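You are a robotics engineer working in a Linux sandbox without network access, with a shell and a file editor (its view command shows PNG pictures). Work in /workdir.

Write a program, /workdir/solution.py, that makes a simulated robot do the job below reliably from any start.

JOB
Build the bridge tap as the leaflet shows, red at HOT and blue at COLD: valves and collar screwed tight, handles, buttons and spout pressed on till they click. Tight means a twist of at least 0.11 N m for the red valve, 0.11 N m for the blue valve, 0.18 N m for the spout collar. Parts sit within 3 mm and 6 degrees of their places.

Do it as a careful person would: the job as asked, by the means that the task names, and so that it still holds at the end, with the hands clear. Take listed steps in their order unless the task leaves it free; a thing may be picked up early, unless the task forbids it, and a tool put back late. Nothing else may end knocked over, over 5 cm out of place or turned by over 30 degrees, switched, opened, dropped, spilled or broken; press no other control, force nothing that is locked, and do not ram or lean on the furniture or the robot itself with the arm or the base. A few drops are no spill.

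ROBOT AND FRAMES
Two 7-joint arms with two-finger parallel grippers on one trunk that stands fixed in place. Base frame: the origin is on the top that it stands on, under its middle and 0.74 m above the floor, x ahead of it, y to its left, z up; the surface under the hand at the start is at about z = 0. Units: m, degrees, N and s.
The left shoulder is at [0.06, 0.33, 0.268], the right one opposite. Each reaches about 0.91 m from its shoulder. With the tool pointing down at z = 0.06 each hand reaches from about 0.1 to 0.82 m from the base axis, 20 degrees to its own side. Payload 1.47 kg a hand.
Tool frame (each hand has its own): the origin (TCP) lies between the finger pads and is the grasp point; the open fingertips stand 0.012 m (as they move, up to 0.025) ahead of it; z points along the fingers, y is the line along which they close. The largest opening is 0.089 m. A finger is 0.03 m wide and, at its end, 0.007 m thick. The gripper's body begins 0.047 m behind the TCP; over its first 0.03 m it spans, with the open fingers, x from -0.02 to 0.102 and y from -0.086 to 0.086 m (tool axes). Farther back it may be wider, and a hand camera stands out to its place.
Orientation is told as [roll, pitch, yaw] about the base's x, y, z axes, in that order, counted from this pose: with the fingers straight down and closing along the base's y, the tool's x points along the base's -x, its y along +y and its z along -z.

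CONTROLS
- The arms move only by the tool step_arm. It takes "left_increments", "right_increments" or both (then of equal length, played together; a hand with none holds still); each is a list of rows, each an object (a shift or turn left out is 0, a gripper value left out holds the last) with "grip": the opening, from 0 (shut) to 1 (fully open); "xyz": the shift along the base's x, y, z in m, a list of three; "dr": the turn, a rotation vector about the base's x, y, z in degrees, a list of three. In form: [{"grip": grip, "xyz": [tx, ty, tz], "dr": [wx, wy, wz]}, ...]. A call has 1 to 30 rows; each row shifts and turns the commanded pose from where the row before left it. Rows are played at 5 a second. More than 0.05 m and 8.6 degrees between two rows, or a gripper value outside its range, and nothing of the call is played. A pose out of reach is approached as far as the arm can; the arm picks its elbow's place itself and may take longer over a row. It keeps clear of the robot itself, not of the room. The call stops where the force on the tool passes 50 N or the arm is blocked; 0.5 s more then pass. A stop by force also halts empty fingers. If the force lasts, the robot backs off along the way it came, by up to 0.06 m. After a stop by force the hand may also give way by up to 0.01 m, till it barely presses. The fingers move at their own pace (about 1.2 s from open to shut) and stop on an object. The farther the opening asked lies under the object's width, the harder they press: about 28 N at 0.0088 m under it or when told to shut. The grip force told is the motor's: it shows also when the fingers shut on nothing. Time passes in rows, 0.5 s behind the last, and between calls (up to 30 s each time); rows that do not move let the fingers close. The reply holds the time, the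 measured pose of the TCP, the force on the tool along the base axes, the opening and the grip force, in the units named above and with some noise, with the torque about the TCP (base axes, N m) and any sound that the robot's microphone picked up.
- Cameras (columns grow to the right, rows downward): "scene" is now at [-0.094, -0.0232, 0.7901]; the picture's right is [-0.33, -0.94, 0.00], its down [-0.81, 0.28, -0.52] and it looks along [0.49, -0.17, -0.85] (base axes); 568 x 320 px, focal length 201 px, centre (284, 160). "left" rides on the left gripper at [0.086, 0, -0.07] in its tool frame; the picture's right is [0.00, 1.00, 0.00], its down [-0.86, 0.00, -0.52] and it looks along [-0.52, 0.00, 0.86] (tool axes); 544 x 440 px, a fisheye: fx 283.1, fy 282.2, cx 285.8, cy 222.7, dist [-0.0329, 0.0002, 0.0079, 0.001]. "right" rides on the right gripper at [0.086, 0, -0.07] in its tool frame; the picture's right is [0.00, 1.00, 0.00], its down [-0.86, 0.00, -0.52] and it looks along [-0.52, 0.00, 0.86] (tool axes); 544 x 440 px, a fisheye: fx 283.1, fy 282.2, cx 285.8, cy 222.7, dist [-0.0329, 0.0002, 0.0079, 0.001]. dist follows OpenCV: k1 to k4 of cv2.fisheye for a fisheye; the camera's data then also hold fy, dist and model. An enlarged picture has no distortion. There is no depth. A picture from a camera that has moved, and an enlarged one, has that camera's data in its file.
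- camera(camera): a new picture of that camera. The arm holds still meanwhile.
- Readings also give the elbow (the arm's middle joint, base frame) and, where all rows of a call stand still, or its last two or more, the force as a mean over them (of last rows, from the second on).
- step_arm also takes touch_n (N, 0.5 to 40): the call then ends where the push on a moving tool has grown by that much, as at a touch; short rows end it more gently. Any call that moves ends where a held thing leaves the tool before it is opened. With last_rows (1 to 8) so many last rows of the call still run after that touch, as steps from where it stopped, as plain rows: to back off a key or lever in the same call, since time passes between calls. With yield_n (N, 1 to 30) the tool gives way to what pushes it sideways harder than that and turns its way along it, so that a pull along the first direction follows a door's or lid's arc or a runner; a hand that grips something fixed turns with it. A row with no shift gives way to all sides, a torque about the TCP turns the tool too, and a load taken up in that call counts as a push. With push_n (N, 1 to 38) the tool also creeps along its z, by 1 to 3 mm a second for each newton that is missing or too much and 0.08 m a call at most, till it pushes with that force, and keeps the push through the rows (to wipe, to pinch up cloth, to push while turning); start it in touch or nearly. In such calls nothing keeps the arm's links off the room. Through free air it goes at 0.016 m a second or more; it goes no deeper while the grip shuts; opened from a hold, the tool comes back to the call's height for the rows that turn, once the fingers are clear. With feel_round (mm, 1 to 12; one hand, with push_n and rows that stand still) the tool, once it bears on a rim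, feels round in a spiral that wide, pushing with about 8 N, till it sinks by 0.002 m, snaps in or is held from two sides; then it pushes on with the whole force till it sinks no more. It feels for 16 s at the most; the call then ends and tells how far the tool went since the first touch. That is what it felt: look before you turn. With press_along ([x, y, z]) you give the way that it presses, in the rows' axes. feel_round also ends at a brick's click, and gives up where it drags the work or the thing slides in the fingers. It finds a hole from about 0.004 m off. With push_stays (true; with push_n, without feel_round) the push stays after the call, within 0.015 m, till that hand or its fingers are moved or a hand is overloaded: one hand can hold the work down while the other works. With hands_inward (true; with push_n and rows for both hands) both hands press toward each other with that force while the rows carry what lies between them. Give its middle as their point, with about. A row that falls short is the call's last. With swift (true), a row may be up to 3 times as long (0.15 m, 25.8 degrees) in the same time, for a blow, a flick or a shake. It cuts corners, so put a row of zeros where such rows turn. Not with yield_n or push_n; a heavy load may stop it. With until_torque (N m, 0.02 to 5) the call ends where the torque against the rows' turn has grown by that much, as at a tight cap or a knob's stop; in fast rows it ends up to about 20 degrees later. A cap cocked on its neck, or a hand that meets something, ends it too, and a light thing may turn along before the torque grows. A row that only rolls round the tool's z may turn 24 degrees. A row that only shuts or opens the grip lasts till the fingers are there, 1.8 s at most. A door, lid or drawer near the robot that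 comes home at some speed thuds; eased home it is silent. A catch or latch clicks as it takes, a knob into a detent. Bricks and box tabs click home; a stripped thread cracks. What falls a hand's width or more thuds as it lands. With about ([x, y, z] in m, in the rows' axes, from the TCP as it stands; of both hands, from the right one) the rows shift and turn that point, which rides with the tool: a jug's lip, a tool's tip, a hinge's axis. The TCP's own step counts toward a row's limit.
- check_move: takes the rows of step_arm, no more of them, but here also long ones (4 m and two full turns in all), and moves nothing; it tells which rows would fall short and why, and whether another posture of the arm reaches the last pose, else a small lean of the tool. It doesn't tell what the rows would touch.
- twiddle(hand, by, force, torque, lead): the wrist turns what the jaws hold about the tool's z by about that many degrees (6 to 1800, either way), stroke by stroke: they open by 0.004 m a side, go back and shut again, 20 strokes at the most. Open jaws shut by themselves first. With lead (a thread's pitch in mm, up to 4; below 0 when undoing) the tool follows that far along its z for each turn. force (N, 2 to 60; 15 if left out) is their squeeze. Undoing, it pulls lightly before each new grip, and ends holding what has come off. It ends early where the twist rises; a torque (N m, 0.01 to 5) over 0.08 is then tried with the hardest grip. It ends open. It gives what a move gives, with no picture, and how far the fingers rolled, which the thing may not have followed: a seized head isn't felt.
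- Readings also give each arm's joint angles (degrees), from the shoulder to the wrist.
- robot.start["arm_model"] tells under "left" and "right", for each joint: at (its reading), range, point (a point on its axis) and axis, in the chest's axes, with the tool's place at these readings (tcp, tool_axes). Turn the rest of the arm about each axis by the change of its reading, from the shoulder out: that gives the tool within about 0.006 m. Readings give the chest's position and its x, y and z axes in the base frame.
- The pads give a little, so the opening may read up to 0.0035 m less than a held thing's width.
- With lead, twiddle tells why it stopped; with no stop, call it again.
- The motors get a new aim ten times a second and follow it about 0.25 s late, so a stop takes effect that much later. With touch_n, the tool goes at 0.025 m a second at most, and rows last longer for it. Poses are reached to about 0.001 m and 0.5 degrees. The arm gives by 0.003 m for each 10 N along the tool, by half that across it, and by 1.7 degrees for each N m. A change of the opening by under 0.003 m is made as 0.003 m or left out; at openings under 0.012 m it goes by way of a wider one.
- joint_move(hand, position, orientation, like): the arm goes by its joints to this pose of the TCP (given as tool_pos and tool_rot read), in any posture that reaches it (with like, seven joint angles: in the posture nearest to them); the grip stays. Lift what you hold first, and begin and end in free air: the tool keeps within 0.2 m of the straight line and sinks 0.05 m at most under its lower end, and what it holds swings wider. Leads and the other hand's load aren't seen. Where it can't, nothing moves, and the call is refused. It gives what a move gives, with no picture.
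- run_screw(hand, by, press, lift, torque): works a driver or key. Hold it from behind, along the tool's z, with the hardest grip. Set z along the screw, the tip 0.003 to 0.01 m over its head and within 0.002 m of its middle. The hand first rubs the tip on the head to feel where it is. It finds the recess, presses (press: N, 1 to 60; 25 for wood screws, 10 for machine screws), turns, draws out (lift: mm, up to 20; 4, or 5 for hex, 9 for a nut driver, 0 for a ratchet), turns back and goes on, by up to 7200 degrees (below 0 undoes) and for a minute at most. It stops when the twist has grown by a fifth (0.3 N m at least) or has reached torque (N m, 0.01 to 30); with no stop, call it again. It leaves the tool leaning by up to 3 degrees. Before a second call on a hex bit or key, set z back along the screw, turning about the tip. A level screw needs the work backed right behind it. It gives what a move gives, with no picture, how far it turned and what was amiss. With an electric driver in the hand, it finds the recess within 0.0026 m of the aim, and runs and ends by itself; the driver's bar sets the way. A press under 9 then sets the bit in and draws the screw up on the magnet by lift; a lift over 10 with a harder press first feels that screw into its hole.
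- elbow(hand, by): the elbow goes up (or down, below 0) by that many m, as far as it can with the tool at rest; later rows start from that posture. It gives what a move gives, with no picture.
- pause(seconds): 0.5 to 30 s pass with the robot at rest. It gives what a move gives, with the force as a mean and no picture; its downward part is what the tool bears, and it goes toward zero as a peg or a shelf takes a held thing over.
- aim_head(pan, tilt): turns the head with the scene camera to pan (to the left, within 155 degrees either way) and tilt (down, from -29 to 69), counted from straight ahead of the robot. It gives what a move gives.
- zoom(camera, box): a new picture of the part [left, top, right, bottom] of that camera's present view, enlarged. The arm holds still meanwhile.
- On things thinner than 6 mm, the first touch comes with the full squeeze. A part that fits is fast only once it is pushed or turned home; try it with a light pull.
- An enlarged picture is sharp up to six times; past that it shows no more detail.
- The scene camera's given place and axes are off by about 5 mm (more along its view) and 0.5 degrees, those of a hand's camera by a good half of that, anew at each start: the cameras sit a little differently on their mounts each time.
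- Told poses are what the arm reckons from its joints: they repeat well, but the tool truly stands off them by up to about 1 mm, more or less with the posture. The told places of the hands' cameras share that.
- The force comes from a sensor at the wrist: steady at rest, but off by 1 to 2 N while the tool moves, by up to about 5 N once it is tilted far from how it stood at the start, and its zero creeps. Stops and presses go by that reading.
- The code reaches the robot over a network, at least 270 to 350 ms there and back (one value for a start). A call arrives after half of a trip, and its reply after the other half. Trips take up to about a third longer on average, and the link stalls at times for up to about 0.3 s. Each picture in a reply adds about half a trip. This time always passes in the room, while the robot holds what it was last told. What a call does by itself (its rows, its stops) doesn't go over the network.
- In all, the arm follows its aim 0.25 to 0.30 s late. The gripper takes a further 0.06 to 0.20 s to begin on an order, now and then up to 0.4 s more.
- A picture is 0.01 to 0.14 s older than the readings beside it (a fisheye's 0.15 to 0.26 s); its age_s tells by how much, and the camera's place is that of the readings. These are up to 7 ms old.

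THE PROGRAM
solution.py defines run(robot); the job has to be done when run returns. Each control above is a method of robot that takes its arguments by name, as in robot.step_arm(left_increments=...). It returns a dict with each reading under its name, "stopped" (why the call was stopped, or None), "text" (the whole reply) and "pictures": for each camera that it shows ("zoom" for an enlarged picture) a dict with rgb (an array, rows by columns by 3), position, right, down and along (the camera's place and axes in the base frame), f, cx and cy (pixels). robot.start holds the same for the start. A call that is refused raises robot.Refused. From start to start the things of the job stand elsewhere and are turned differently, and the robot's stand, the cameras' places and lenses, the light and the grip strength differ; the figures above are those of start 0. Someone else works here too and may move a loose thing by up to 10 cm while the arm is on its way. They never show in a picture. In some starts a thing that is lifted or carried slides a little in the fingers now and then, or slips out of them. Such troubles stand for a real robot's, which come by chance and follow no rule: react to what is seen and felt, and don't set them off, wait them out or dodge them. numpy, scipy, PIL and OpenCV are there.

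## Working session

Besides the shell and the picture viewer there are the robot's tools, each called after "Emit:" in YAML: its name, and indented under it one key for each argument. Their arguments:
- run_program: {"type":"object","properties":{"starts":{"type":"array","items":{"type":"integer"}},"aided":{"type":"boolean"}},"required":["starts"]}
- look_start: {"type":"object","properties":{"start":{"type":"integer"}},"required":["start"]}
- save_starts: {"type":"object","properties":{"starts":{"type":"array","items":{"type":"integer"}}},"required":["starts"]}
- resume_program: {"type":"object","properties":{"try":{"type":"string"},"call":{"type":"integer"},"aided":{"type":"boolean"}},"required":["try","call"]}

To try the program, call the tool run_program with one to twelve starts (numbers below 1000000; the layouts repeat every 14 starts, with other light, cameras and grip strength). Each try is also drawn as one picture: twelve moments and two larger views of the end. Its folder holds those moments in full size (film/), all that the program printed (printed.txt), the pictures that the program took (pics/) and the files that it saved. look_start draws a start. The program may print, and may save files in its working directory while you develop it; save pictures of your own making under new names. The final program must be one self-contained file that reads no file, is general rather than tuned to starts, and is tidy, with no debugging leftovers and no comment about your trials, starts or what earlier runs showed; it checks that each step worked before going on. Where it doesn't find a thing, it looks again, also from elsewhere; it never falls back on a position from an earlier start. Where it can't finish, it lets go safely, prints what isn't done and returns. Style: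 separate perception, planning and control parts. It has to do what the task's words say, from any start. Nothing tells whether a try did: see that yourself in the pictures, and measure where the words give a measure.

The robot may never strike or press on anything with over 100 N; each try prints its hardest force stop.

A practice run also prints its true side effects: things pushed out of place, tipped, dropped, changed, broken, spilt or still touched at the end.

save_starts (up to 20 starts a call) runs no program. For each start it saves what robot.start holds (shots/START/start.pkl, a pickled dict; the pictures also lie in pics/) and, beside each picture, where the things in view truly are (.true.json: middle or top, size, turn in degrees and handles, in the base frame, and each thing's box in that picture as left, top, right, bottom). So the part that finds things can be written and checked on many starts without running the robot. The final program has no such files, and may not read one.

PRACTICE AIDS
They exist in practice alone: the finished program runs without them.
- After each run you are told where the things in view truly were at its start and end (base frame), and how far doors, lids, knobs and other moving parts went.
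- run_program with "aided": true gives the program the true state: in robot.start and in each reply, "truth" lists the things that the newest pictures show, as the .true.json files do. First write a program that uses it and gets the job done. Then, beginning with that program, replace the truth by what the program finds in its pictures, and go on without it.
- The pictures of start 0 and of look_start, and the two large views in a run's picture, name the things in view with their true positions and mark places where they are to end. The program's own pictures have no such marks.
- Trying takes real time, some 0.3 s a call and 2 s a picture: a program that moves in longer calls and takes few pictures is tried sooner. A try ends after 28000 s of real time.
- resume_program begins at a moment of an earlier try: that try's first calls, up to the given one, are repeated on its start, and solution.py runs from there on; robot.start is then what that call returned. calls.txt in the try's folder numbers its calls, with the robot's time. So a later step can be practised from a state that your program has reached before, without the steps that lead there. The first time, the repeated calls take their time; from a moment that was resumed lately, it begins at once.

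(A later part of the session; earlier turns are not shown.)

```bash
cd /workdir && cat exp/debug.py && cat exp/board.py && cat exp/r.py && cat lg.sh mk.sh && ls runs | tail -15
```

```text
# ---- development logging (not part of the final program) ----
import pickle, time, builtins, traceback
np.set_printoptions(precision=4, suppress=True, linewidth=220)
_out = open('out.txt', 'w'); _D = dict(views=[], events=[], link=None, zooms=0)
def _log(*a): builtins.print('%6.1f' % (_D['link'].readings['t'] if _D['link'] else 0), *a, file=_out, flush=True)
def _mm(v): return '[' + ' '.join('%.1f' % (1000 * x) for x in np.ravel(v)) + ']'
def _step(a, b): d = difference(a, b); return _mm(d[:3]) + '[' + ' '.join('%.1f' % x for x in np.degrees(d[3:])) + ']'
def _pack(t): return (t.kind.name, t.place.copy(), t.trust)
def _state(w): return dict(table=(w.table.place, w.table.half), tap=w.tap and _pack(w.tap), leaflet=w.leaflet and _pack(w.leaflet), hot=w.hot, loose=[_pack(t) for t in w.loose], mounted={SEATS.index(s): _pack(t) for s, t in w.mounted.items()}, fallen=[k.name for k in w.fallen])
def _event(kind, **k): _D['events'].append(dict(kind=kind, t=_D['link'].readings['t'], **k))
def _wrap(owner, name):
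    def deco(f):
        old = getattr(owner, name) if owner else globals()[name]
        new = lambda *a, **k: f(old, *a, **k)
        setattr(owner, name, new) if owner else globals().__setitem__(name, new)
    return deco
def _hwm():
    except Exception as e: return str(e)
_calls = open('moves.txt', 'w')
@_wrap(Link, 'call')
def _(old, s, name, **k):
    _D['link'] = s; _D['n'] = _D.get('n', 0) + 1
    try: r = old(s, name, **k)
    except Refusal as e: _log('REFUSED', str(e)[:200]); raise
    if name == 'zoom': _D['zooms'] += 1
    elif name == 'camera': pass
    else:
        h = k.get('hand') or ('left' if 'left_increments' in k else 'right'); rows = k.get(h + '_increments')
        builtins.print(_D['n'], r['t'], name[:4], h[0], (len(rows), {a: np.round(b, 4).tolist() for a, b in rows[0].items()}) if rows else np.round(k.get('like', [])), {a: b for a, b in k.items() if a in ('touch_n', 'until_torque', 'feel_round', 'push_n')} or '', '|', r[h + '_tool_pos'], r[h + '_tool_rot'], 'lag', _step(next(x for x in s.hands if x.side == h).tool, next(x for x in s.hands if x.side == h).target), 'F', r[h + '_contact_force'], 'M', r[h + '_moment'], r[h + '_finger_gap'], r[h + '_grasp_force'], np.round(r[h + '_joint angles']), r.get('heard') or '', (r['stopped'] or '')[:150], file=_calls, flush=True)
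        if r.get('heard'): _log('   heard', r['heard'], 'F', r[h + '_contact_force'])
        if r['stopped'] and not any(w in r['stopped'] for w in ('as was asked', 'push on')): _log('   stopped', _D['n'], r['stopped'][:170])
    return r
@_wrap(Hand, 'zoom')
def _(old, s, *a):
    v = old(s, *a); v.id = _D['zooms']
    _D['views'].append(dict(id=v.id, f=v.f, cx=v.centre[0] + .5, cy=v.centre[1] + .5, camera=v.camera, body=v.body, tool=v.screens[0][1], gap=s.gap, hand=s.side, t=s.link.readings['t'])); return v
@_wrap(None, 'stitched')
def _(old, views): v = old(views); v.id = tuple(x.id for x in views); return v
@_wrap(None, 'true_mount')
def _(old, mount, shots): m, share = old(mount, shots); _log('mount', _step(m, mount), '%.2f' % share); return m, share
@_wrap(World, 'find_fixtures')
def _(old, w, views): old(w, views); _log('fixtures', w.tap and (_mm(w.tap.place[:2, 3]), round(heading(w.tap.place[:3, 0]), 1), w.hot), w.leaflet and _mm(w.leaflet.place[:2, 3]))
@_wrap(World, 'update')
def _(old, w, view):
    _event('update', view=view.id, world=_state(w)); t = time.process_time(); won = old(w, view)
    _log(' view', view.id, '%.1fs' % (time.process_time() - t), ', '.join('%s%s %.2f' % (t.kind.name.replace('index ', '').replace('swan neck ', ''), '' if usual(t) else '(fallen)', t.trust) for t in won), '| missing', [k.name for k in w.missing()] or ''); return won
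@_wrap(None, 'in_fingers')
def _(old, view, thing, tool):
    _event('held', view=view.id, thing=_pack(thing)); new, share = old(view, thing, tool)
    _log('  held', view.id, _step(inverse(tool) @ new.place, inverse(tool) @ thing.place), '%.2f' % share); return new, share
@_wrap(World, 'align')
def _(old, w, view, seat, screens=()):
    _event('align', view=view.id, world=_state(w), seat=SEATS.index(seat), screens=[p for _, p in screens]); a = w.seat_pose(seat, 0); rise, share = old(w, view, seat, screens)
    _log('  align', view.id, _mm((w.seat_pose(seat, 0) - a)[:2, 3]), '->', _mm(w.seat_pose(seat, 0)[:2, 3]), 'yaw %.2f rise %.1f share %.2f' % (heading(w.tap.place[:3, 0]), rise * 1000, share)); return rise, share
@_wrap(World, 'on_seat')
def _(old, w, view, seat, rise):
    _event('on_seat', view=view.id, world=_state(w), seat=SEATS.index(seat), rise=rise); _D['sup'] = []; t = old(w, view, seat, rise)
    _log('  on_seat', view.id, _step(t.place, w.seat_pose(seat, seat.home)) if t else None, ' '.join('%.2f' % s for s in _D['sup'])); return t
@_wrap(World, 'best_on_seat')
def _(old, *a): t, s = old(*a); _D['sup'].append(s); return t, s
@_wrap(World, 'bareness')
def _(old, *a): s = old(*a); _D['sup'].append(s); return s
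@_wrap(Step, 'do')
def _(old, f): _D['world'] = f.world; _D['seat'] = f.seat; _log('=====', f.seat.name, 'call', _D['n'], _hwm()); return old(f)
@_wrap(Step, 'choose')
def _(old, f, thing, *a):
    t = time.process_time(); h, tr, d = old(f, thing, *a)
    if h is None: _log(' NO PLAN', _mm(thing.middle), '%.1fs' % (time.process_time() - t))
    else: _log(' plan', _mm(thing.middle), 'tilt %.0f' % angle(thing.place[:3, 2], UP), h.side, 'direct' if d else 'RELAY>%.0f' % angle(tr.goals[0, :3, 2], UP), 'cost %.1f gap %.1f lean %.0f/%.0f' % (tr.cost, tr.gap * 1000, angle((thing.place @ tr.grasp)[:3, 2], -UP), angle(tr.grasp[:3, 2], -UP)), '%.1fs' % (time.process_time() - t))
    return h, tr, d
@_wrap(Porter, 'found_again')
def _(old, f, h, thing):
    seen = old(f, h, thing); seen or _log(' NOT THERE'); return seen
@_wrap(Porter, 'as_planned')
def _(old, f, h, seen, thing, tr):
    ok = old(f, h, seen, thing, tr); _log(' again' if ok else ' NOT AS PLANNED', _step(seen.place, thing.place)); return ok
@_wrap(Porter, 'pick')
def _(old, f, h, thing, tr): old(f, h, thing, tr); _log(' picked gap', h.gap, h.reading('grasp_force'))
@_wrap(World, 'read_labels')
def _(old, w, views): old(w, views); _log('labels', w.hot)
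@_wrap(Hand, 'lower')
def _(old, h, depth, slack):
    z, a, n = h.force, h.held.place[:3, 3], _D['n']; ok = old(h, depth, slack); b = h.held.place[:3, 3]; c = (h.tool @ h.mount)[:3, 3]
    _log(' lower' if ok else ' STUCK', h.side[0], 'steps', _D['n'] - n - 1, 'foot', _mm(b), 'off', _mm((b - _D['world'].seat_pose(_D['seat'], _D['seat'].carried)[:3, 3]) @ spin(UP, heading(b - c))), 'F', np.round((h.force - z) @ spin(UP, heading(b - c)), 1)); return ok
@_wrap(Hand, 'press')
def _(old, h, zero):
    n, a = h.link.clicks, h.tool[:3, 3]; ok = old(h, zero); _log(' pressed' if h.link.clicks > n else ' NO CLICK' if ok else ' NO TOUCH', 'from z', _mm(a[2]), 'by', _mm(h.tool[:3, 3] - a)); return ok
@_wrap(Hand, 'swing')
def _(old, h, q):
    ok = old(h, q)
    if not ok: _log('STRAYED', h.side, np.round(q), np.round(h.joints))
    return ok
@_wrap(Space, 'route')
def _(old, s, a, b, trail, rng):
    t = time.process_time(); way = old(s, a, b, trail, rng); t = time.process_time() - t
    if way is None or t > 3: _log('NOWAY' if way is None else ' slow route', np.round(a), np.round(b), '%.1fs' % t, s.clearance(np.array([a, b])))
    return way
@_wrap(Step, 'stroke')
def _(old, f, h, stroke):
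    went = old(f, h, stroke)
    if f.tight: _log(' tight after %.0f' % f.screwed, 'M', h.reading('moment'), 'F', h.force, h.gap, h.side)
    return went
@_wrap(Porter, 'recover')
def _(old, f):
    import sys; e = sys.exc_info(); _log('TROUBLE', e[1], [x.name for x in traceback.extract_tb(e[2]) if x.name not in ('_', '<lambda>')], 'call', _D['n']); _D['troubles'] = _D.get('troubles', 0) + 1
    if _D['troubles'] > 12: raise SystemError('too many troubles')
    return old(f)
@_wrap(World, 'reconsider')
def _(old, w, views, thing):
    _event('reconsider', view=tuple(v.id for v in views), world=_state(w), thing=_pack(thing)); t = time.process_time(); new = old(w, views, thing)
    _log(' reconsider', [v.id for v in views], thing.kind.name, 'tilt %.0f' % angle(thing.place[:3, 2], UP), '->', new and ('tilt %.0f' % angle(new.place[:3, 2], UP), _mm(new.middle), '%.2f' % new.trust), '%.1fs' % (time.process_time() - t)); return new
@_wrap(Hand, 'sweep')
def _(old, h, e, n, c, s): _log(' SWEEP', h.side, 'top' if n[2, 3] > c[2, 3] + 0.005 else 'push', 'lean %.0f' % angle(c[:3, 2], -UP), _mm(s)); old(h, e, n, c, s)
@_wrap(Porter, 'dislodge')
def _(old, f, thing): _log(' DRAG', _mm(thing.middle)); old(f, thing)
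@_wrap(Hand, 'let_go')
def _(old, h, gap):
    t = h.held; low = apply(t.place, t.kind.shape.cloud)[:, 2].min()
    if low < 0.05: _log(' let go', _mm(t.middle), 'tilt %.0f lowest %.1f' % (angle(t.place[:3, 2], UP), low * 1000))
    return old(h, gap)
_run = run
def run(robot):
    try: _run(robot)
    except Exception: _log(traceback.format_exc()); builtins.print('CRASH', traceback.format_exc()[-300:])
    finally:
        _log('END troubles', _D.get('troubles', 0), 'MB', _hwm(), 'cpu %.0f' % time.process_time()); pickle.dump(dict(views=_D['views'], events=_D['events']), open('log.pkl', 'wb'))


# ---- practice harness: parts are let go low over the tap's base, and must be found and taken off again ----
def _run(robot):
    crew = Crew(robot); crew.survey(); porter = Porter(crew); w = crew.world; _D['world'] = w
    rng = np.random.default_rng(int(abs(crew.hands[0].tool[0, 3]) * 1e4))
    def fetch(st, goal_fn):
        seen = None
        for _ in range(4):
            thing, seen = seen or crew.locate(st.kind, 0, 10), None
            hand, tr, direct = st.choose(thing, (False,))
            if hand is None: porter.dislodge(thing); continue
            crew.send(hand, tr.posture, tr.gap); seen = porter.found_again(hand, thing)
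            if seen and porter.as_planned(hand, seen, thing, tr):
                porter.pick(hand, seen, tr); return hand, tr
        raise Trouble('not picked')
    for k in BOARD:
        _D['near'] = None; seat = SEATS[k]; kind = seat.kind; _D['seat'] = seat; porter = Porter(crew); st = Step(porter, seat); _log('=====', seat.name); _D['troubles'] = 0
        try:
            hand, tr = fetch(st, None)
            spots = [apply(w.tap.place, np.array([rng.choice([-1, 1]) * rng.uniform(0.022, 0.036), rng.uniform(-0.06, 0.06), 0])) for _ in range(14)]
            tilt = rng.choice([0, 0, 90])
            for lift in (0.004, 0.012, 0.025, 0.045, 0.07):
                try:
                    goals = pose(UP * (0.0295 + lift)) @ poses_at(kind.shape, spots, [spin((0, 1, 0), t) for t in (tilt, 0, 45)])
                    goals = goals[[Obstacles(blocks_of(w.fixed)).clearance(cover_of(kind.shape, T)).min() > -0.004 for T in goals]]
                    goal = porter.carry(hand, goals, HOVER, tr.gap, (0,)); break
                except (NoWay, ValueError, IndexError): goal = None
            if goal is None: raise Trouble('no spot')
            hand.glide(goal @ inverse(hand.load.place), 0.005, touch_n=3); at = hand.held.middle
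            hand.let_go(tr.gap); crew.park(hand); _log('INJECT board', _mm(at), lift)
            w.fallen.add(kind); crew.wonder_about(at)
            w.loose = [t for t in w.loose if t.kind is not kind]; _D['near'] = at if kind.count > 1 else None
            th = crew.locate(kind, 0, 10); x = apply(inverse(w.tap.place), th.middle)[0]
            if th.middle[2] > 0.03 and abs(x) > 0.012:
                for share in (1, 0.8, 0.6):
                    shift = -x * share * w.tap.place[:3, 0]
                    try: hand, chain = crew.visit(next(ways_to_shift(th, [shift], 1))[1], 0, th)
                    except NoWay: continue
                    hand.sweep(*chain[:3], shift); crew.park(hand); _log('INJECT pushed under'); break
            if th.middle[2] < 0.03: _log('SETUP fell off'); continue
            w.loose = [t for t in w.loose if t.kind is not kind]; crew.wonder_about(at)
        except Trouble as e:
            _log('SETUP', e); porter.recover(); continue
        for attempt in range(3):
            try:
                hand, tr = fetch(st, None); porter.put_down(hand, tr.goals, tr.gap); _log('OFF THE BOARD', kind.name); break
            except Trouble as e: porter.recover()
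        else: _log('GIVE UP', kind.name)
    for h in crew.hands: crew.park(h)
@_wrap(World, 'known')
def _(old, w, kind):
    return [t for t in old(w, kind) if _D.get('near') is None or kind is not _D['seat'].kind or apart(t.middle, _D['near']) < 0.12]
@_wrap(Crew, 'look_under_bridge')
def _(old, c): _log(' UNDER'); old(c)
def _true(kind, near):
    return min((t for t in _D['link'].readings.get('truth', []) if t['name'] == kind.name), key=lambda t: apart(t['centre'], near), default=None)
@_wrap(Crew, 'verify')
def _(old, c, thing):
    got = old(c, thing); t = _true(thing.kind, thing.middle)
    if thing.kind in c.world.fallen:
        _log(' LOCATED', got and 'tilt %.0f' % angle(got.place[:3, 2], UP), 'truth', t and (_mm(t['centre']), _mm(np.array(t['centre']) - (got or thing).middle), t.get('tilt')))
    return got
BOARD=(1,8,0,2,9,7)
#!/bin/bash
# lg.sh run_start [pattern to keep] : compact log
grep -E "${2:-=====|TROUBLE|STUCK|lower|plan|NOT |NO CLICK|tight|STRAYED|NOWAY|REFUSED|stopped|END|Error}" /workdir/runs/$1/out.txt | sed "s/  */ /g;s/'//g;s/, /,/g" | cut -c1-${W:-170}
#!/bin/bash
cd /workdir; cat src/*.py "$@" > solution.py; python3 -m pyflakes solution.py 2>/dev/null | grep -v "redefinition of unused '_'"; python3 -c "compile(open('solution.py').read(),'s','exec')"
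065_start148
066_start0
066_start1
066_start5
067_start0
067_start1
067_start3
067_start5
068_start5
069_start5
070_start0
070_start1
070_start2
070_start3
070_start5
```

```bash
cd /workdir && cat src/d_zfind.py src/d_zworld.py
```

```text
def grown(mask, pixels):
    return cv2.dilate(mask, np.ones((2 * int(pixels + 0.5) + 1,) * 2, np.uint8)) > 0


class Evidence:
    """What a view shows of each colour that neither the table nor the things known so far account for."""

    def __init__(self, view, table, things=()):
        self.view, self.things, self.explained = view, [], view.likeness[..., 0].copy()
        top = Shape([Prism(rectangle(*np.outer(table.half - 0.015, (-1, 1)).ravel() / MM), -1, 0)], 1)
        self.open = ~view.blind & (silhouette(view, top, table.place) > 0)
        self.open[[0, -1]] = self.open[:, [0, -1]] = False
        for shape, place in view.screens:
            self.open &= ~grown(silhouette(view, shape, place), 0.001 * view.scale(place[:3, 3]))
        self.gains = view.likeness - self.explained[..., None]
        self.gains[~self.open] = 0
        for thing in things:
            self.add(thing)

    def add(self, thing):
        """Accounts for a thing. Others may stand before its wooden parts, or be hidden behind it."""
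        view, shape = self.view, thing.kind.shape
        for colour in shape.colours:
            mask = silhouette(view, shape, thing.place, colour=colour)
            at = np.nonzero(grown(mask, (0.0015 + 0.015 * shape.radius) * view.scale(thing.middle)) & self.open)
            likeness = view.likeness[at]
            own = np.sqrt(likeness[:, COLOURS.index(colour)]) if colour == "wood" else 1
            self.explained[at] = np.maximum(self.explained[at], own)
            self.gains[at] = np.maximum(likeness - self.explained[at][:, None], 0)
        self.things.append(thing)

    def reveal(self, kind):
        """Takes the main colour of a kind to be unexplained again, as such a thing may be before those known so far."""
        likeness = self.view.likeness[..., kind.shape.main_colour]
        self.gains[..., kind.shape.main_colour] = (likeness - self.view.likeness[..., 0]) * self.open

    def gain(self, points, colours, shifts=np.zeros(3)):
        """How much better these colours would explain the picture at these points, moved by each of the shifts."""
        view = self.view
        lens = view.camera[:3, :3] @ np.array([[view.f, 0, 0], [0, view.f, 0], [*(view.centre + 0.5), 1]])
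        a, b = np.float32((points - view.eye) @ lens), np.float32(shifts @ lens)[..., None, :]
        depth = np.maximum(a[..., 2] + b[..., 2], 0.005)
        column, row = (np.clip((a[..., k] + b[..., k]) / depth, 0, view.size[k] - 1).astype(np.int32) for k in (0, 1))
        return np.float32(self.gains.ravel()[(row * view.size[0] + column) * len(COLOURS) + colours])

    def near(self, points, kind):
        """Which points appear close to unexplained pixels of a kind's main colour."""
        view, colour = self.view, kind.shape.main_colour
        step = 1 + int(0.0015 * view.f / view.eye[2])
        blur = 1 + int(kind.shape.radius * view.f / view.eye[2] / step)
        news = cv2.blur(np.maximum(np.float32(self.gains[::step, ::step, colour]), 0), (blur, blur))
        pixels = view.project(points)
        return view.shows(pixels) & (view.read(news, np.minimum(pixels / step, np.array(news.shape[::-1]) - 1)) > 0.08)


def floor_under(points, kind, upright, things):
    """The height at which a thing of a kind would rest at each of these points."""
    floor = np.zeros(len(points))
    for thing in things:
        top = thing.kind.shape.pieces[0]
        if top.colour == "wood" and kind.holds:
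            over = top.holds(apply(inverse(thing.place), points * (1, 1, 0) + UP * top.high / 2), 0)
            floor[over] = thing.kind.hole[2] if upright and kind.bed is thing.kind else top.high
    return floor


def settled(shape, T, floor):
    """A pose moved up or down till the shape rests at a height."""
    return raised(T, floor - (shape.cloud @ T[2, :3]).min() - T[2, 3])


def shown(view, shape, T, stride):
    """The surface samples of a shape that face a view, their colours, and the areas that they present to it."""
    points, normals, colours, area = shape.skin
    points, eye = points[::stride], apply(inverse(T), view.eye)
    nearness = np.linalg.norm(eye - shape.middle) / np.linalg.norm(eye - points, axis=1)
    areas = (unit(eye - points) * normals[::stride]).sum(1) * nearness ** 2 * area * stride
    index = np.flatnonzero(areas > 0)
    index = index[~shape.hides(points[index], eye)]
    return points[index], colours[::stride][index], areas[index]


def spacing_of(kind):
    """How closely the table is searched for a kind of thing."""
    return float(np.clip(kind.shape.radius / 12, 0.004, 0.02))


def sharpened(evidences, thing):
    """A thing slid and turned a little, to where it explains most."""
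    shape, T = thing.kind.shape, thing.place
    pivot, swings = pose(shape.middle), (0, -1, 1, -2, 2) if abs(T[2, 2]) < 0.7 or thing.kind.period else (0,)
    steps = np.array(list(itertools.product(range(-2, 3), range(-2, 3), [0], [0], [0], swings)), float)
    steps[:, 5] *= 1.5 / shape.radius
    for size in (0.7, 0.35, 0.18):
        poses, gains = nudged(T @ pivot, steps * size * spacing_of(thing.kind)) @ inverse(pivot), 0
        for evidence in evidences:
            points, colours, areas = shown(evidence.view, shape, T, 1)
            gains = gains + evidence.gain(apply(poses, points), colours) @ areas
        T = poses[gains.argmax()]
    return Thing(thing.kind, T)


def holes_for(kind, things):
    """The places where a thing of a kind can stand in one of these things."""
    holes = [apply(thing.place @ turned(UP, turn), thing.kind.hole)
             for thing in things if thing.kind is kind.bed for turn in (0, 180)]
    return np.reshape(holes, (-1, 3))


def rest_poses(kind, tilt, roll, pitch):
    """The poses, about a pitch apart round the vertical, in which a thing rests so on the table at the origin."""
    rest = spin((0, 1, 0), tilt) @ spin(UP, roll)
    rest = settled(kind.shape, pose(-rest @ kind.shape.middle * (tilt != 0), rest), 0)
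    period = 360 if tilt % 180 else kind.period
    return [turned(UP, yaw) @ rest for yaw in np.linspace(0, period, max(1, round(period / pitch)), endpoint=False)]


def sightings(evidences, kind, rests, table, bases):
    """Rough poses at which a thing of a kind would explain much, each with the area that it would."""
    points, normals, colours, area = kind.shape.skin
    spacing, found = spacing_of(kind), []
    grid = table.cells(spacing)
    for tilt, roll in rests:
        poses = rest_poses(kind, tilt, roll, np.degrees(1.3 * spacing / kind.shape.radius) + 5)
        rest, cells = poses[0], grid + UP * floor_under(grid, kind, False, bases)[:, None]
        if kind.bed and tilt == 0:
            cells = np.vstack([holes_for(kind, bases), cells[:0 if kind is SPOUT else None]])
        middles = cells + UP * apply(rest, kind.shape.middle)[2]
        cells = cells[np.any([evidence.near(middles, kind) for evidence in evidences], axis=0)]
        some = np.flatnonzero(normals @ rest[2, :3] > -0.4)[::9]
        gains, whole = np.zeros((2, len(poses), len(cells)))
        for evidence in evidences:
            sight = np.float32(unit(evidence.view.eye - cells) * area * 9)
            for k, T in enumerate(poses):
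                facing = np.maximum(sight @ np.float32(T[:3, :3] @ normals[some].T), 0)
                gains[k] += (evidence.gain(apply(T, points[some]), colours[some], cells) * facing).sum(1)
                whole[k] = np.maximum(whole[k], facing.sum(1))
        gains[gains < (0.1 if usual(Thing(kind, rest)) else 0.3) * whole] = 0
        for _ in range(8):
            if gains.max(initial=0) > 0:
                k, cell = np.unravel_index(gains.argmax(), gains.shape)
                found.append((gains[k, cell], Thing(kind, shifted(poses[k], cells[cell]))))
                gains[:, np.linalg.norm(cells - cells[cell], axis=1) < min(0.6 * kind.shape.radius, 0.05)] = 0
    return sorted(found, key=lambda sighting: -sighting[0])


def resting(thing, T, floor):
    """The place function for a thing that rests at a height and may slide, turn and rock."""
    kind, axis = thing.kind, T[:3, 2]
    lying = abs(axis[2]) < 0.94
    turns = [UP * np.degrees(0.003 / kind.shape.radius)] if lying or kind.period else []
    if lying and kind is not SPOUT:
        turns += [unit(np.cross(UP, axis)) * 4] + [axis * 15] * (kind.period > 0)
    elif kind.bed and not lying:
        turns += [(1.5, 0, 0), (0, 1.5, 0)]
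    place, count = freed(T, np.eye(3)[:2] * 0.003, turns, kind.shape.middle)
    return (lambda numbers: settled(kind.shape, place(numbers), floor)), count


def refined(views, thing, others, slacks=()):
    """A thing moved from a rough pose to where its edges are in the views, after a search as wide as each slack."""
    shape, T, screens = thing.kind.shape, thing.place, [other.screen for other in others]
    bearing = shape.middle if abs(T[2, 2]) < 0.3 else UP * thing.kind.height * (T[2, 2] < 0)
    floor = floor_under(apply(T, [bearing]), thing.kind, T[2, 2] > 0.94, others)[0]
    for slack in slacks:
        offsets = np.linspace(-slack, slack, 11)
        steps = np.array(list(itertools.product(offsets, offsets, [0], [0], [0], offsets / shape.radius)))
        T = best_supported([Trace(view, shape, T, screens, most=100) for view in views], nudged(T, steps), slack / 8)
    for reaches in ((0.004, 0.003, 0.002), (0.002, 0.0012, 0.0008)):
        traces = [Trace(view, shape, T, screens, most=150) for view in views]
        T = fit(traces, *resting(thing, T, floor), reaches)[0]
    return Thing(thing.kind, T)


def propped(thing, others):
    """Whether a thing can stay as it is: the spout stands only in a hole of its block."""
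    misses = np.linalg.norm(holes_for(thing.kind, others) - thing.place[:3, 3], axis=1)
    return thing.kind is not SPOUT or thing.place[2, 2] < 0.7 or misses.min(initial=1) < 0.01


@dataclass
class Rating:
    """How a view bears out a thing.

    seen is the share of it in sight, colour and edges tell how well these agree, clear is the share
    of its surroundings that is accounted for, and news the share of it that nothing else explains.
    """
    seen: float = 0.0
    colour: float = 0.0
    edges: float = 0.0
    clear: float = 0.0
    news: float = 0.0
    area: float = 0.0

    @property
    def fair(self):
        return self.seen > 0.4 and self.edges > 0.38 and (self.colour > 0.5 or self.colour > 0.35 and self.edges > 0.55)

    @property
    def good(self):
        return self.fair and self.news > 0.12

    @property
    def sure(self):
        return self.good and self.seen > 0.85 and self.clear > 0.75 and self.edges > 0.45

    @property
    def merit(self):
        return self.news * self.area * self.edges ** 2 * self.clear


def rate(evidence, thing):
    view, screens = evidence.view, [other.screen for other in evidence.things]
    points, colours, areas = shown(view, *thing.screen, 3)
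    index, trace = unhidden(view, apply(thing.place, points), screens), Trace(view, *thing.screen, screens, most=150)
    if len(index) == 0 or len(trace) < 10 or not propped(thing, evidence.things):
        return Rating()
    points, colours, weights = apply(thing.place, points[index]), colours[index], areas[index]
    likeness = view.read(view.likeness, view.project(points))[np.arange(len(index)), colours]
    rim, normals = trace.drawn(thing.place)
    halo = np.vstack([rim + normals * side * 0.003 * trace.scale for side in (-1, 1)])
    mask = silhouette(view, *thing.screen)
    inside = [view.read(mask, halo + off * 0.002 * trace.scale) for off in np.vstack([np.eye(2), -np.eye(2)])]
    halo = halo[~np.any(inside, axis=0) & view.read(evidence.open, halo)]
    return Rating(weights.sum() / areas.sum(), weights @ likeness / weights.sum(),
                  trace.support(thing.place, 0.0006).mean(),
                  np.mean(view.read(evidence.explained, halo) > 0.25) if len(halo) else 1.0,
                  weights @ evidence.gain(points, colours) / weights.sum(), weights.sum())


def usual(thing):
    """Whether a thing rests as it was set out, and not as it may after a fall."""
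    return any(abs(angle(thing.place[:3, 2], UP) - tilt) < 20 for tilt, _ in thing.kind.rests)


def winners(evidence, guesses):
    """Lets rough guesses compete for the unexplained pixels; gives those that hold."""
    queue, won = [(0.8 * gain, thing, None) for gain, thing in guesses], []
    while queue:
        _, thing, rivals = queue.pop(max(range(len(queue)), key=lambda k: queue[k][0]))
        if rivals is None:
            points, colours, areas = shown(evidence.view, *thing.screen, 7)
            if evidence.gain(apply(thing.place, points), colours) @ areas <= 0.1 * areas.sum():
                continue
            roughs = [sharpened([evidence], thing)] + ([thing] if thing.trust > 0 else [])
            thing = max((refined([evidence.view], rough, evidence.things) for rough in roughs),
                        key=lambda option: rate(evidence, option).merit)
        rating = rate(evidence, thing)
        if rating.good and rivals == len(won):
            thing.trust = rating.sure + rating.seen * rating.edges * rating.clear
            evidence.add(thing)
            won.append(thing)
        elif rating.good:
            queue.append((rating.merit * (1 if usual(thing) else 0.7), thing, len(won)))
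    return won


def slid(evidence, thing, slack):
    """A thing slid level, by up to a slack, to where it explains most in a view; and the area that it explains."""
    offsets = np.linspace(-slack, slack, 17)
    shifts = np.array(list(itertools.product(offsets, offsets, [0])))
    points, colours, areas = shown(evidence.view, *thing.screen, 3)
    gains = evidence.gain(apply(thing.place, points), colours, shifts) @ areas
    return Thing(thing.kind, shifted(thing.place, shifts[gains.argmax()])), gains.max()


def snapped(evidence, thing):
    """A thing slid level and turned a little about the vertical, till it lies on the edges in a view."""
    shape, T, screens = thing.kind.shape, thing.place, [other.screen for other in evidence.things]
    slides, twists = range(-7, 8), np.arange(-2, 3) / shape.radius
    steps = np.array(list(itertools.product(slides, slides, [0], [0], [0], twists)))
    trace, pivot = Trace(evidence.view, shape, T, screens, most=100), pose(shape.middle)
    T = best_supported([trace], nudged(T @ pivot, steps * MM) @ inverse(pivot), 0.0007,
                       0.01 * len(trace) * np.linalg.norm(steps[:, :2], axis=1))
    for reaches in ((0.002, 0.0012), (0.0012, 0.0008, 0.0005)):
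        place = freed(T, np.eye(3)[:2] * 0.002, [UP * np.degrees(0.0008 / shape.radius)], shape.middle)
        T = fit([Trace(evidence.view, shape, T, screens)], *place, reaches)[0]
    return Thing(thing.kind, T)


def likely_poses(evidences, guess, rests):
    """The ways in which a thing may rest so near where it is thought to; each as a list of how each view has it."""
    kind, near = guess.kind, guess.middle
    if kind.bed:
< truncated lines 285-350 >
...0])


def share_seen(view, thing, others):
    """How much of the side that a thing turns to a view is in sight."""
    points, _, areas = shown(view, *thing.screen, 7)
    index = unhidden(view, apply(thing.place, points), [other.screen for other in others if other is not thing])
    return areas[index].sum() / max(areas.sum(), 1e-9)


def overlap(a, b):
    """Whether two things cannot both be where they are thought to be."""
    return any(one.kind.shape.holds(apply(inverse(one.place) @ two.place, two.kind.shape.skin[0][::7]), 0).mean() > 0.2
               for one, two in ((a, b), (b, a)) if one.kind is not two.kind.bed)


def in_fingers(view, thing, tool):
    """A part moved to where a view shows it between the fingers, and the share of its edges that agree.

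    It has most likely kept its pose, but it may have slid and swung about the pads, and rolled a little.
    The smaller it is, the less its size in the picture tells of how far away it is.
    """
    kind, shape, (x, y, z), guesses = thing.kind, thing.kind.shape, tool[:3, :3].T, []
    pads = pose(apply(tool, (0, 0, fingertip(kind.holds[0].width) - 0.01)))
    sight, rolls = unit(pads[:3, 3] - view.eye), (0, -6, 6, -12, 12) if kind is HANDLE else (0,)
    slides = np.array(list(itertools.product(range(-6, 7), range(-8, 9), range(-1, 2)))) * (0.0015, 0.0015, 0.06)
    motions = nudged(pads, np.c_[slides[:, :2] @ (x, z), np.outer(slides[:, 2], y)]) @ inverse(pads)
    shifts = (np.cross(y, sight) * 0.002, y * 0.0005, sight * min(2.5 * shape.radius ** 2, 0.002))

    def fitted(T):
        turns = [y * 3, x * (2 if kind is HANDLE else 0.7), z * 0.7] + [T[:3, 2] * 10] * (kind.period == 60)
        for reaches in ((0.002, 0.0012), (0.0012, 0.0008, 0.0005)):
            trace = Trace(view, shape, T)
            T, share = fit([trace], *freed(T, shifts, turns, apply(inverse(T), pads[:3, 3])), reaches)
        step = difference(T @ pose(shape.middle), thing.place @ pose(shape.middle))
        unlikely = (0.003 * min(np.degrees(np.linalg.norm(step[3:])), 25) + 3 * min(np.linalg.norm(step[:3]), 0.012)
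                    + 0.3 / shape.radius * min(abs(step[:3] @ sight), 0.003))
        return trace.support(T, 0.0004).mean() + 0.3 * share - unlikely if len(trace) else 0.0, share, T

    for swing, roll in itertools.product(range(-60, 61, 10), rolls):
        T = nudged(pads, np.r_[0, 0, 0, np.radians(swing * y + roll * x)]) @ inverse(pads) @ thing.place
        trace, unlikely = Trace(view, shape, T, most=120), 0.003 * min(np.hypot(swing, roll), 25)
        if len(trace) >= 20:
            support = trace.support(motions @ T, 0.0006).mean(1) - np.linalg.norm(slides * (6, 6, 0.1), axis=1)
            guesses.append((support.max() - unlikely, motions[support.argmax()] @ T))
    starts = [thing.place] + [T for _, T in sorted(guesses, key=lambda guess: -guess[0])[:4]]
    best = max(map(fitted, starts), key=lambda found: found[0])
    off = (best[2] @ pose(shape.middle))[:3, 3] - thing.middle
    deeper = [fitted(shifted(best[2], sight * depth)) for depth in (-0.0025, 0.0025, -off @ sight)]
    _, share, T = max([best, *deeper], key=lambda found: found[0])
    return Thing(kind, T), share


class World:
    """What is known of the table and of the things on it.

    loose holds the blocks and the parts that lie about, mounted the parts on the tap by their seats,
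    unsure a part that may be on its seat, and fallen the kinds that may not be standing as they were set out.
    """

    def __init__(self, feet):
        self.feet, self.votes, self.table = feet, 0, None
        self.tap, self.leaflet, self.hot = None, None, 0
        self.loose, self.mounted, self.unsure, self.fallen = [], {}, [], set()

    @property
    def built(self):
        return [self.tap, *self.mounted.values()] if self.tap else []

    @property
    def fixed(self):
        return self.built + ([self.leaflet] if self.leaflet else [])

    @property
    def things(self):
        return self.fixed + self.loose

    def blocks(self, without=None):
        likely = self.unsure + [thing for thing in self.loose if thing.trust > 0.3 or thing.kind is SPOUT]
        return self.table.blocks() + blocks_of(thing for thing in self.fixed + likely if thing is not without)

    def needed(self, kind):
        """How many things of a kind are not on the tap yet."""
        return kind.count - sum(seat.kind is kind for seat in self.mounted)

    def known(self, kind):
        """The loose things of a kind, the most trusted first."""
        return sorted((thing for thing in self.loose if thing.kind is kind), key=lambda thing: -thing.trust)

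    def missing(self):
        return [kind for kind in BLOCKS + PARTS if len(self.known(kind)) < self.needed(kind)]

    def upset(self, thing):
        """Whether a thing may be resting in a way that one view cannot tell from another, or has left in doubt."""
        return thing.kind in self.fallen and (bool(thing.kind.falls) or thing.trust < 1)

    def forget(self, thing):
        self.loose = [other for other in self.loose if other is not thing]

    def underfoot(self, points):
        """Where something small would come to lie below these points: on the table or on the tap's base."""
        return points * (1, 1, 0) + UP * floor_under(points, BUSH, False, self.built)[:, None]

    def seat_pose(self, seat, height):
        """The pose of a part on its seat, turned as on the leaflet, with its foot at a height."""
        return self.tap.place @ pose((0, seat.side * self.hot * PILLAR_SPACING, height), spin(UP, 180))

    def learn_ground(self, view):
        """Tells a view the tone of the table; false if it shows too little of it."""
        cells = self.table.cells(np.clip(view.eye[2] / 30, 0.005, 0.02))
        cells = cells[view.sees(view.project(cells))]
        cells = cells[::1 + len(cells) // 1000]
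        cells = cells[unhidden(view, cells, [thing.screen for thing in self.things])]
        if len(cells) >= 15:
            view.ground = view.commonest_tone(view.project(cells))
        return view.ground is not None

    def learn_table(self, view):
        """Takes in what a wide view shows of how far the table goes."""
        self.votes = self.votes + table_votes(view)
        self.table = find_table(self.votes, self.feet)

    def find_fixtures(self, views):
        """Looks for the tap and the leaflet in several views at once."""
        evidences, found = [Evidence(view, self.table) for view in views], []

        def merit(thing):
            ratings = [rate(evidence, thing) for evidence in evidences]
            return sum(rating.merit for rating in ratings if rating.seen > 0.3 and rating.edges > 0.35)

        for kind, slacks in ((TAP, (0.012,)), (LEAFLET, (0.04, 0.012))):
            guesses = sightings(evidences, kind, kind.rests, self.table, [])[:4]
            things = [refined(views, sharpened(evidences, guess), found, slacks) for _, guess in guesses]
            best = max(things, key=merit, default=None)
            if best is None or merit(best) <= 0:
                return
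            found.append(best)
            for evidence in evidences:
                evidence.add(best)
        self.tap, self.leaflet = found
        self.read_labels(views)

    def read_labels(self, views):
        self.tap.place, self.hot = labelled(views, self.tap)

    def evidence_of(self, view):
        """What a view shows besides the fixed things. A valve that has fallen may be propped against the leaflet."""
        evidence = Evidence(view, self.table, [self.leaflet])
        for kind in self.fallen:
            if kind.bed is VALVE_BLOCK and self.needed(kind):
                evidence.reveal(kind)
        for thing in self.built:
            evidence.add(thing)
        return evidence

    def update(self, view):
        """Takes in what a view shows of the loose things; gives those that it bears out."""
        if not self.learn_ground(view):
            return []
        evidence, kept, guesses = self.evidence_of(view), [], []
        for thing in self.loose:
            seen = share_seen(view, thing, self.things)
            if seen > 0.75:
                guesses.append(thing)
            elif seen < 0.3 or not 0 < rate(evidence, thing).colour < 0.3:
                kept.append(thing)
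        for thing in kept:
            if thing.trust > 1 or thing.kind in BLOCKS:
                evidence.add(thing)
        won = []
        for kinds in (BLOCKS, PARTS):
            found = [(np.inf, thing) for thing in guesses if thing.kind in kinds]
            for kind in (kind for kind in kinds if self.needed(kind)):
                rests = kind.rests + ((kind.falls or kind.leans) if kind in self.fallen else ())
                found += sightings([evidence], kind, rests, self.table, evidence.things)
            won += winners(evidence, found)
        for kind in (kind for kind in PARTS if kind in self.fallen):
            if sum(thing.kind is kind for thing in evidence.things) < kind.count:
                won += strays(evidence, kind, self.table)
        won = [new for new in won if not any(old.trust > new.trust and overlap(old, new) for old in kept)]
        faint = [old for old in guesses if old.trust > 0.6 and rate(evidence, old).news > 0.25]
        kept += [Thing(old.kind, old.place, old.trust - 0.6) for old in faint]
        self.loose = won + [old for old in kept if not any(overlap(old, new) for new in won)]
        return won

    def reconsider(self, views, thing):
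        """Puts in the place of a thing that may have fallen what close views make of it; gives that, or None.

        It takes views from several sides to tell how the thing rests: a single one only tells where.
        """
        self.loose = [other for other in self.loose if other.kind is not thing.kind or not overlap(other, thing)]
        evidences, new = [Evidence(view, self.table, self.things) for view in views if self.learn_ground(view)], None
        if len(views) > 1 and evidences:
            new = examined(evidences, thing)
        elif evidences:
            new = snapped(evidences[0], thing)
            new = Thing(new.kind, new.place, thing.trust) if rate(evidences[0], new).fair else None
        self.loose += [new] if new else []
        return new

    def align(self, view, seat, screens=()):
        """Moves the tap, and what is on it, to where a close view of a seat shows it.

        Gives by how much higher it seems in this view, and the share of its edges that agree.
        """
        frame, screens = self.seat_pose(seat, seat.mouth), [thing.screen for thing in self.things] + list(screens)
        traces = [Trace(view, *thing.screen, screens, frame, 400 if thing is self.tap else 150) for thing in self.built]
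        traces = [trace for trace in traces if len(trace)]
        count, fits = sum(map(len, traces)), []
        if count < 25:
            return 0.0, 0.0
        for height in (-2, 0, 2):
            steps = np.array(list(itertools.product(range(-5, 6), range(-5, 6), [height], [0], [0], [0]))) * MM
            T = best_supported(traces, nudged(frame, steps), 0.0006, 10 * np.linalg.norm(steps, axis=1) * count)
            for reaches in ((0.002, 0.0012, 0.0008), (0.0008, 0.0005), (0.0005, 0.0004)):
                T, share = fit(traces, *freed(T, np.diag((0.004, 0.004, 0.0015)), np.diag((0.2, 0.2, 0.07))), reaches)
            sharp = sum(trace.support(T, 0.0002).sum() for trace in traces) / count
            fits.append((sharp - 10 * np.linalg.norm((T - frame)[:3, 3]), share, T))
        _, share, T = max(fits, key=lambda found: found[0])
        if share <= 0.4:
            return 0.0, share
        pivot, step = pose(frame[:3, 3]), difference(T, frame)
        motion = nudged(pivot, step * (1, 1, 0, 0, 0, 1)) @ inverse(pivot)
        for thing in self.built:
            thing.place = motion @ thing.place
        return step[2], share

    def on_seat(self, view, seat, rise):
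        """The part as a close view shows it on its seat, upright or askew; None if it is not seen there."""
        leans = [np.radians(lean) * level(way) for lean in (9, 18, 27) for way in range(0, 360, 30)]
        thing, support = self.best_on_seat(view, seat, rise, [np.zeros(3)])
        bare = self.bareness(view, seat, rise)
        if max(support, bare) < 0.5:
            askew, better = self.best_on_seat(view, seat, rise, leans)
            if better > max(support + 0.1, 0.42):
                thing, support = askew, better
        return thing if support > np.clip(bare, 0.3, 0.55) else None

    def bareness(self, view, seat, rise):
        """How well a view bears out the edges of the tap that a part on its seat would hide."""
        screens = [(thing.kind.shape, raised(thing.place, rise)) for thing in self.built]
        place, support = self.seat_pose(seat, seat.rest + rise), []
        for screen in screens:
            trace = Trace(view, *screen, screens, place, most=2000)
            trace.keep(seat.kind.shape.hides(trace.points, apply(inverse(place), view.eye)))
            support += list(trace.support(place, 0.0006)) if len(trace) else []
        return np.mean(support) if len(support) >= 10 else 0.0

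    def best_on_seat(self, view, seat, rise, leans):
        """The pose on a seat, near one of these leans, that a view bears out best, and how well it does."""
        shape, period, screens = seat.kind.shape, seat.kind.period, [thing.screen for thing in self.built]
        mouth, best = self.seat_pose(seat, seat.mouth + rise), (0.0, self.seat_pose(seat, seat.rest))
        turns = range(0, period, 15) if period < 360 else range(-45, 46, 15)
        slides = np.arange(-3, 4) * MM
        twists = np.radians(np.arange(-6, 7, 6 if period < 360 else 2) if period else [0])
        depths = np.arange(seat.mouth - seat.home, -0.004, -0.006)
        sways = np.radians(np.linspace(-2, 2, 5) if seat.kind is SPOUT and len(leans) == 1 else [0])
        steps = np.array(list(itertools.product([0], [0], slides, sways, sways, twists)))
        for lean, turn, depth in itertools.product(leans, turns or [0], depths):
            T = nudged(mouth, np.r_[0, 0, 0, lean]) @ pose(-UP * depth, spin(UP, turn))
            trace = Trace(view, shape, T, screens, most=150)
            if len(trace) >= 10:
                poses = T @ nudged(np.eye(4), steps)
                support = trace.support(poses, 0.0006).mean(1)
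                best = max(best, (support.max(), poses[support.argmax()]), key=lambda found: found[0])
        T, slack = best[1], 1 if len(leans) == 1 else 4
        for _ in range(2):
            trace = Trace(view, shape, T, screens)
            place = freed(T, np.diag((0.0003 * slack, 0.0003 * slack, 0.002)),
                          [(slack, 0, 0), (0, slack, 0)] + [UP * 3] * (period > 0))
            T = fit([trace], *place, (0.0015, 0.001, 0.0006))[0]
        return Thing(seat.kind, raised(T, -rise)), float(trace.support(T, 0.0006).mean()) if len(trace) else 0.0
```

```bash
cd /workdir && sed -n 278,352p src/d_zfind.py | cut -c1-130; for r in 066_start0 066_start1 066_start5 070_start0 070_start1 070_start2 070_start3 070_start5; do echo $r $(grep END runs/$r/out.txt); done; tail -5 runs/070_start3/printed.txt; tail -3 runs/065_start148/printed.txt
```

```text
    return Thing(thing.kind, T)


def likely_poses(evidences, guess, rests):
    """The ways in which a thing may rest so near where it is thought to; each as a list of how each view has it."""
    kind, near = guess.kind, guess.middle
    if kind.bed:
        yield [refined([evidence.view], guess, evidence.things, (0.004,)) for evidence in evidences]
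    foot = near * (1, 1, 0) + UP * floor_under(near[None], kind, False, evidences[0].things)
    for tilt, roll in rests:
        things = [Thing(kind, shifted(T, foot - apply(T, kind.shape.middle) * (1, 1, 0)))
                  for T in rest_poses(kind, tilt, roll, 10)]
        found = [[slid(evidence, thing, 0.01 + kind.shape.radius / 8) for evidence in evidences] for thing in things]
        gains = np.array([sum(gain for _, gain in row) for row in found])
        peaks = np.flatnonzero((gains >= np.roll(gains, 1)) & (gains >= np.roll(gains, -1)))
        for k in peaks[np.argsort(-gains[peaks])][:3]:
            yield [snapped(evidence, thing) for evidence, (thing, _) in zip(evidences, found[k])]


def best_pose(evidences, guess, rests):
    """Of the likely poses the one that the views bear out best: its merit, how each view has it, and their ratings."""
    options = [(things, [rate(*pair) for pair in zip(evidences, things)])
               for things in likely_poses(evidences, guess, rests)]
    return max(((sum(rating.merit for rating in ratings), things, ratings) for things, ratings in options),
               key=lambda option: option[0])


def examined(evidences, thing):
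    """A thing that may have fallen, as it rests by views from several sides; or None if they do not bear it out."""
    kind = thing.kind
    merit, things, ratings = best_pose(evidences, thing, kind.rests + kind.falls)
    if kind.leans and (len(evidences) > 1 or not ratings[0].good):
        propped_up = best_pose(evidences, thing, kind.leans)
        if propped_up[0] > 1.2 * merit:
            _, things, ratings = propped_up
    good = [(evidence.view.eye, one) for evidence, one, rating in zip(evidences, things, ratings) if rating.fair]
    if not good:
        return None
    middle = np.mean([one.middle for _, one in good], axis=0)
    across = np.array([np.eye(3) - np.outer(*[unit(one.middle - eye)] * 2) for eye, one in good])
    crossing = np.linalg.solve(across.sum(0) + 0.01 * np.eye(3),
                               sum(A @ (one.middle - middle) for A, (_, one) in zip(across, good)))
    best = things[np.argmax([rating.merit for rating in ratings])]
    return Thing(thing.kind, shifted(best.place, middle + crossing * (abs(crossing[2]) > 0.004) - best.middle), 1.5)


def strays(evidence, kind, table):
    """A fallen thing of a kind, found by its edges where its colour is left unexplained; as a list of one or none."""
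    tried = []
    for _, guess in sightings([evidence], kind, kind.rests + kind.falls, table, evidence.things):
        if len(tried) < 4 and all(apart(guess.middle, point) > 0.01 for point in tried):
            tried.append(guess.middle)
            thing = examined([evidence], guess)
            if thing and rate(evidence, thing).good:
                thing.trust = 0.7
                evidence.add(thing)
                return [thing]
    return []


def labelled(views, tap):
    """The tap's pose with its labels on the -x side, and the sign of y at HOT; 0 if they cannot be read."""
    spots = np.array(list(itertools.product(np.linspace(-7, 7, 6), np.linspace(-18, 18, 12), [0]))) * MM
    readings = []
    for T, hot in itertools.product((tap.place, tap.place @ turned(UP, 180)), (1, -1)):
        score = 0.0
        for view, (side, colour) in itertools.product(views, ((hot, "red"), (-hot, "blue"))):
            points = apply(T, spots + LABEL * (1, side, 1))
            pixels = view.project(points[unhidden(view, points, [tap.screen])])
            score += view.read(view.likeness, pixels)[:, COLOURS.index(colour)].sum() / len(spots)
        readings.append((score, T, hot))
    second, best = sorted(readings, key=lambda reading: reading[0])[-2:]
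    return best[1], best[2] * (best[0] > 0.25 + 2 * second[0])


066_start0 2222.4 END troubles 1 MB [768, 273] cpu 1415
066_start1 1781.4 END troubles 0 MB [608, 233] cpu 922
066_start5 1468.8 END troubles 1 MB [650, 298] cpu 1013
070_start0 2483.0 END troubles 1 MB [425, 214] cpu 2169
070_start1 1448.4 END troubles 0 MB [306, 152] cpu 605
070_start2 1234.6 END troubles 0 MB [581, 199] cpu 486
070_start3 1119.2 END troubles 0 MB [597, 167] cpu 440
070_start5 1296.7 END troubles 0 MB [312, 283] cpu 578
The tap is built.
```

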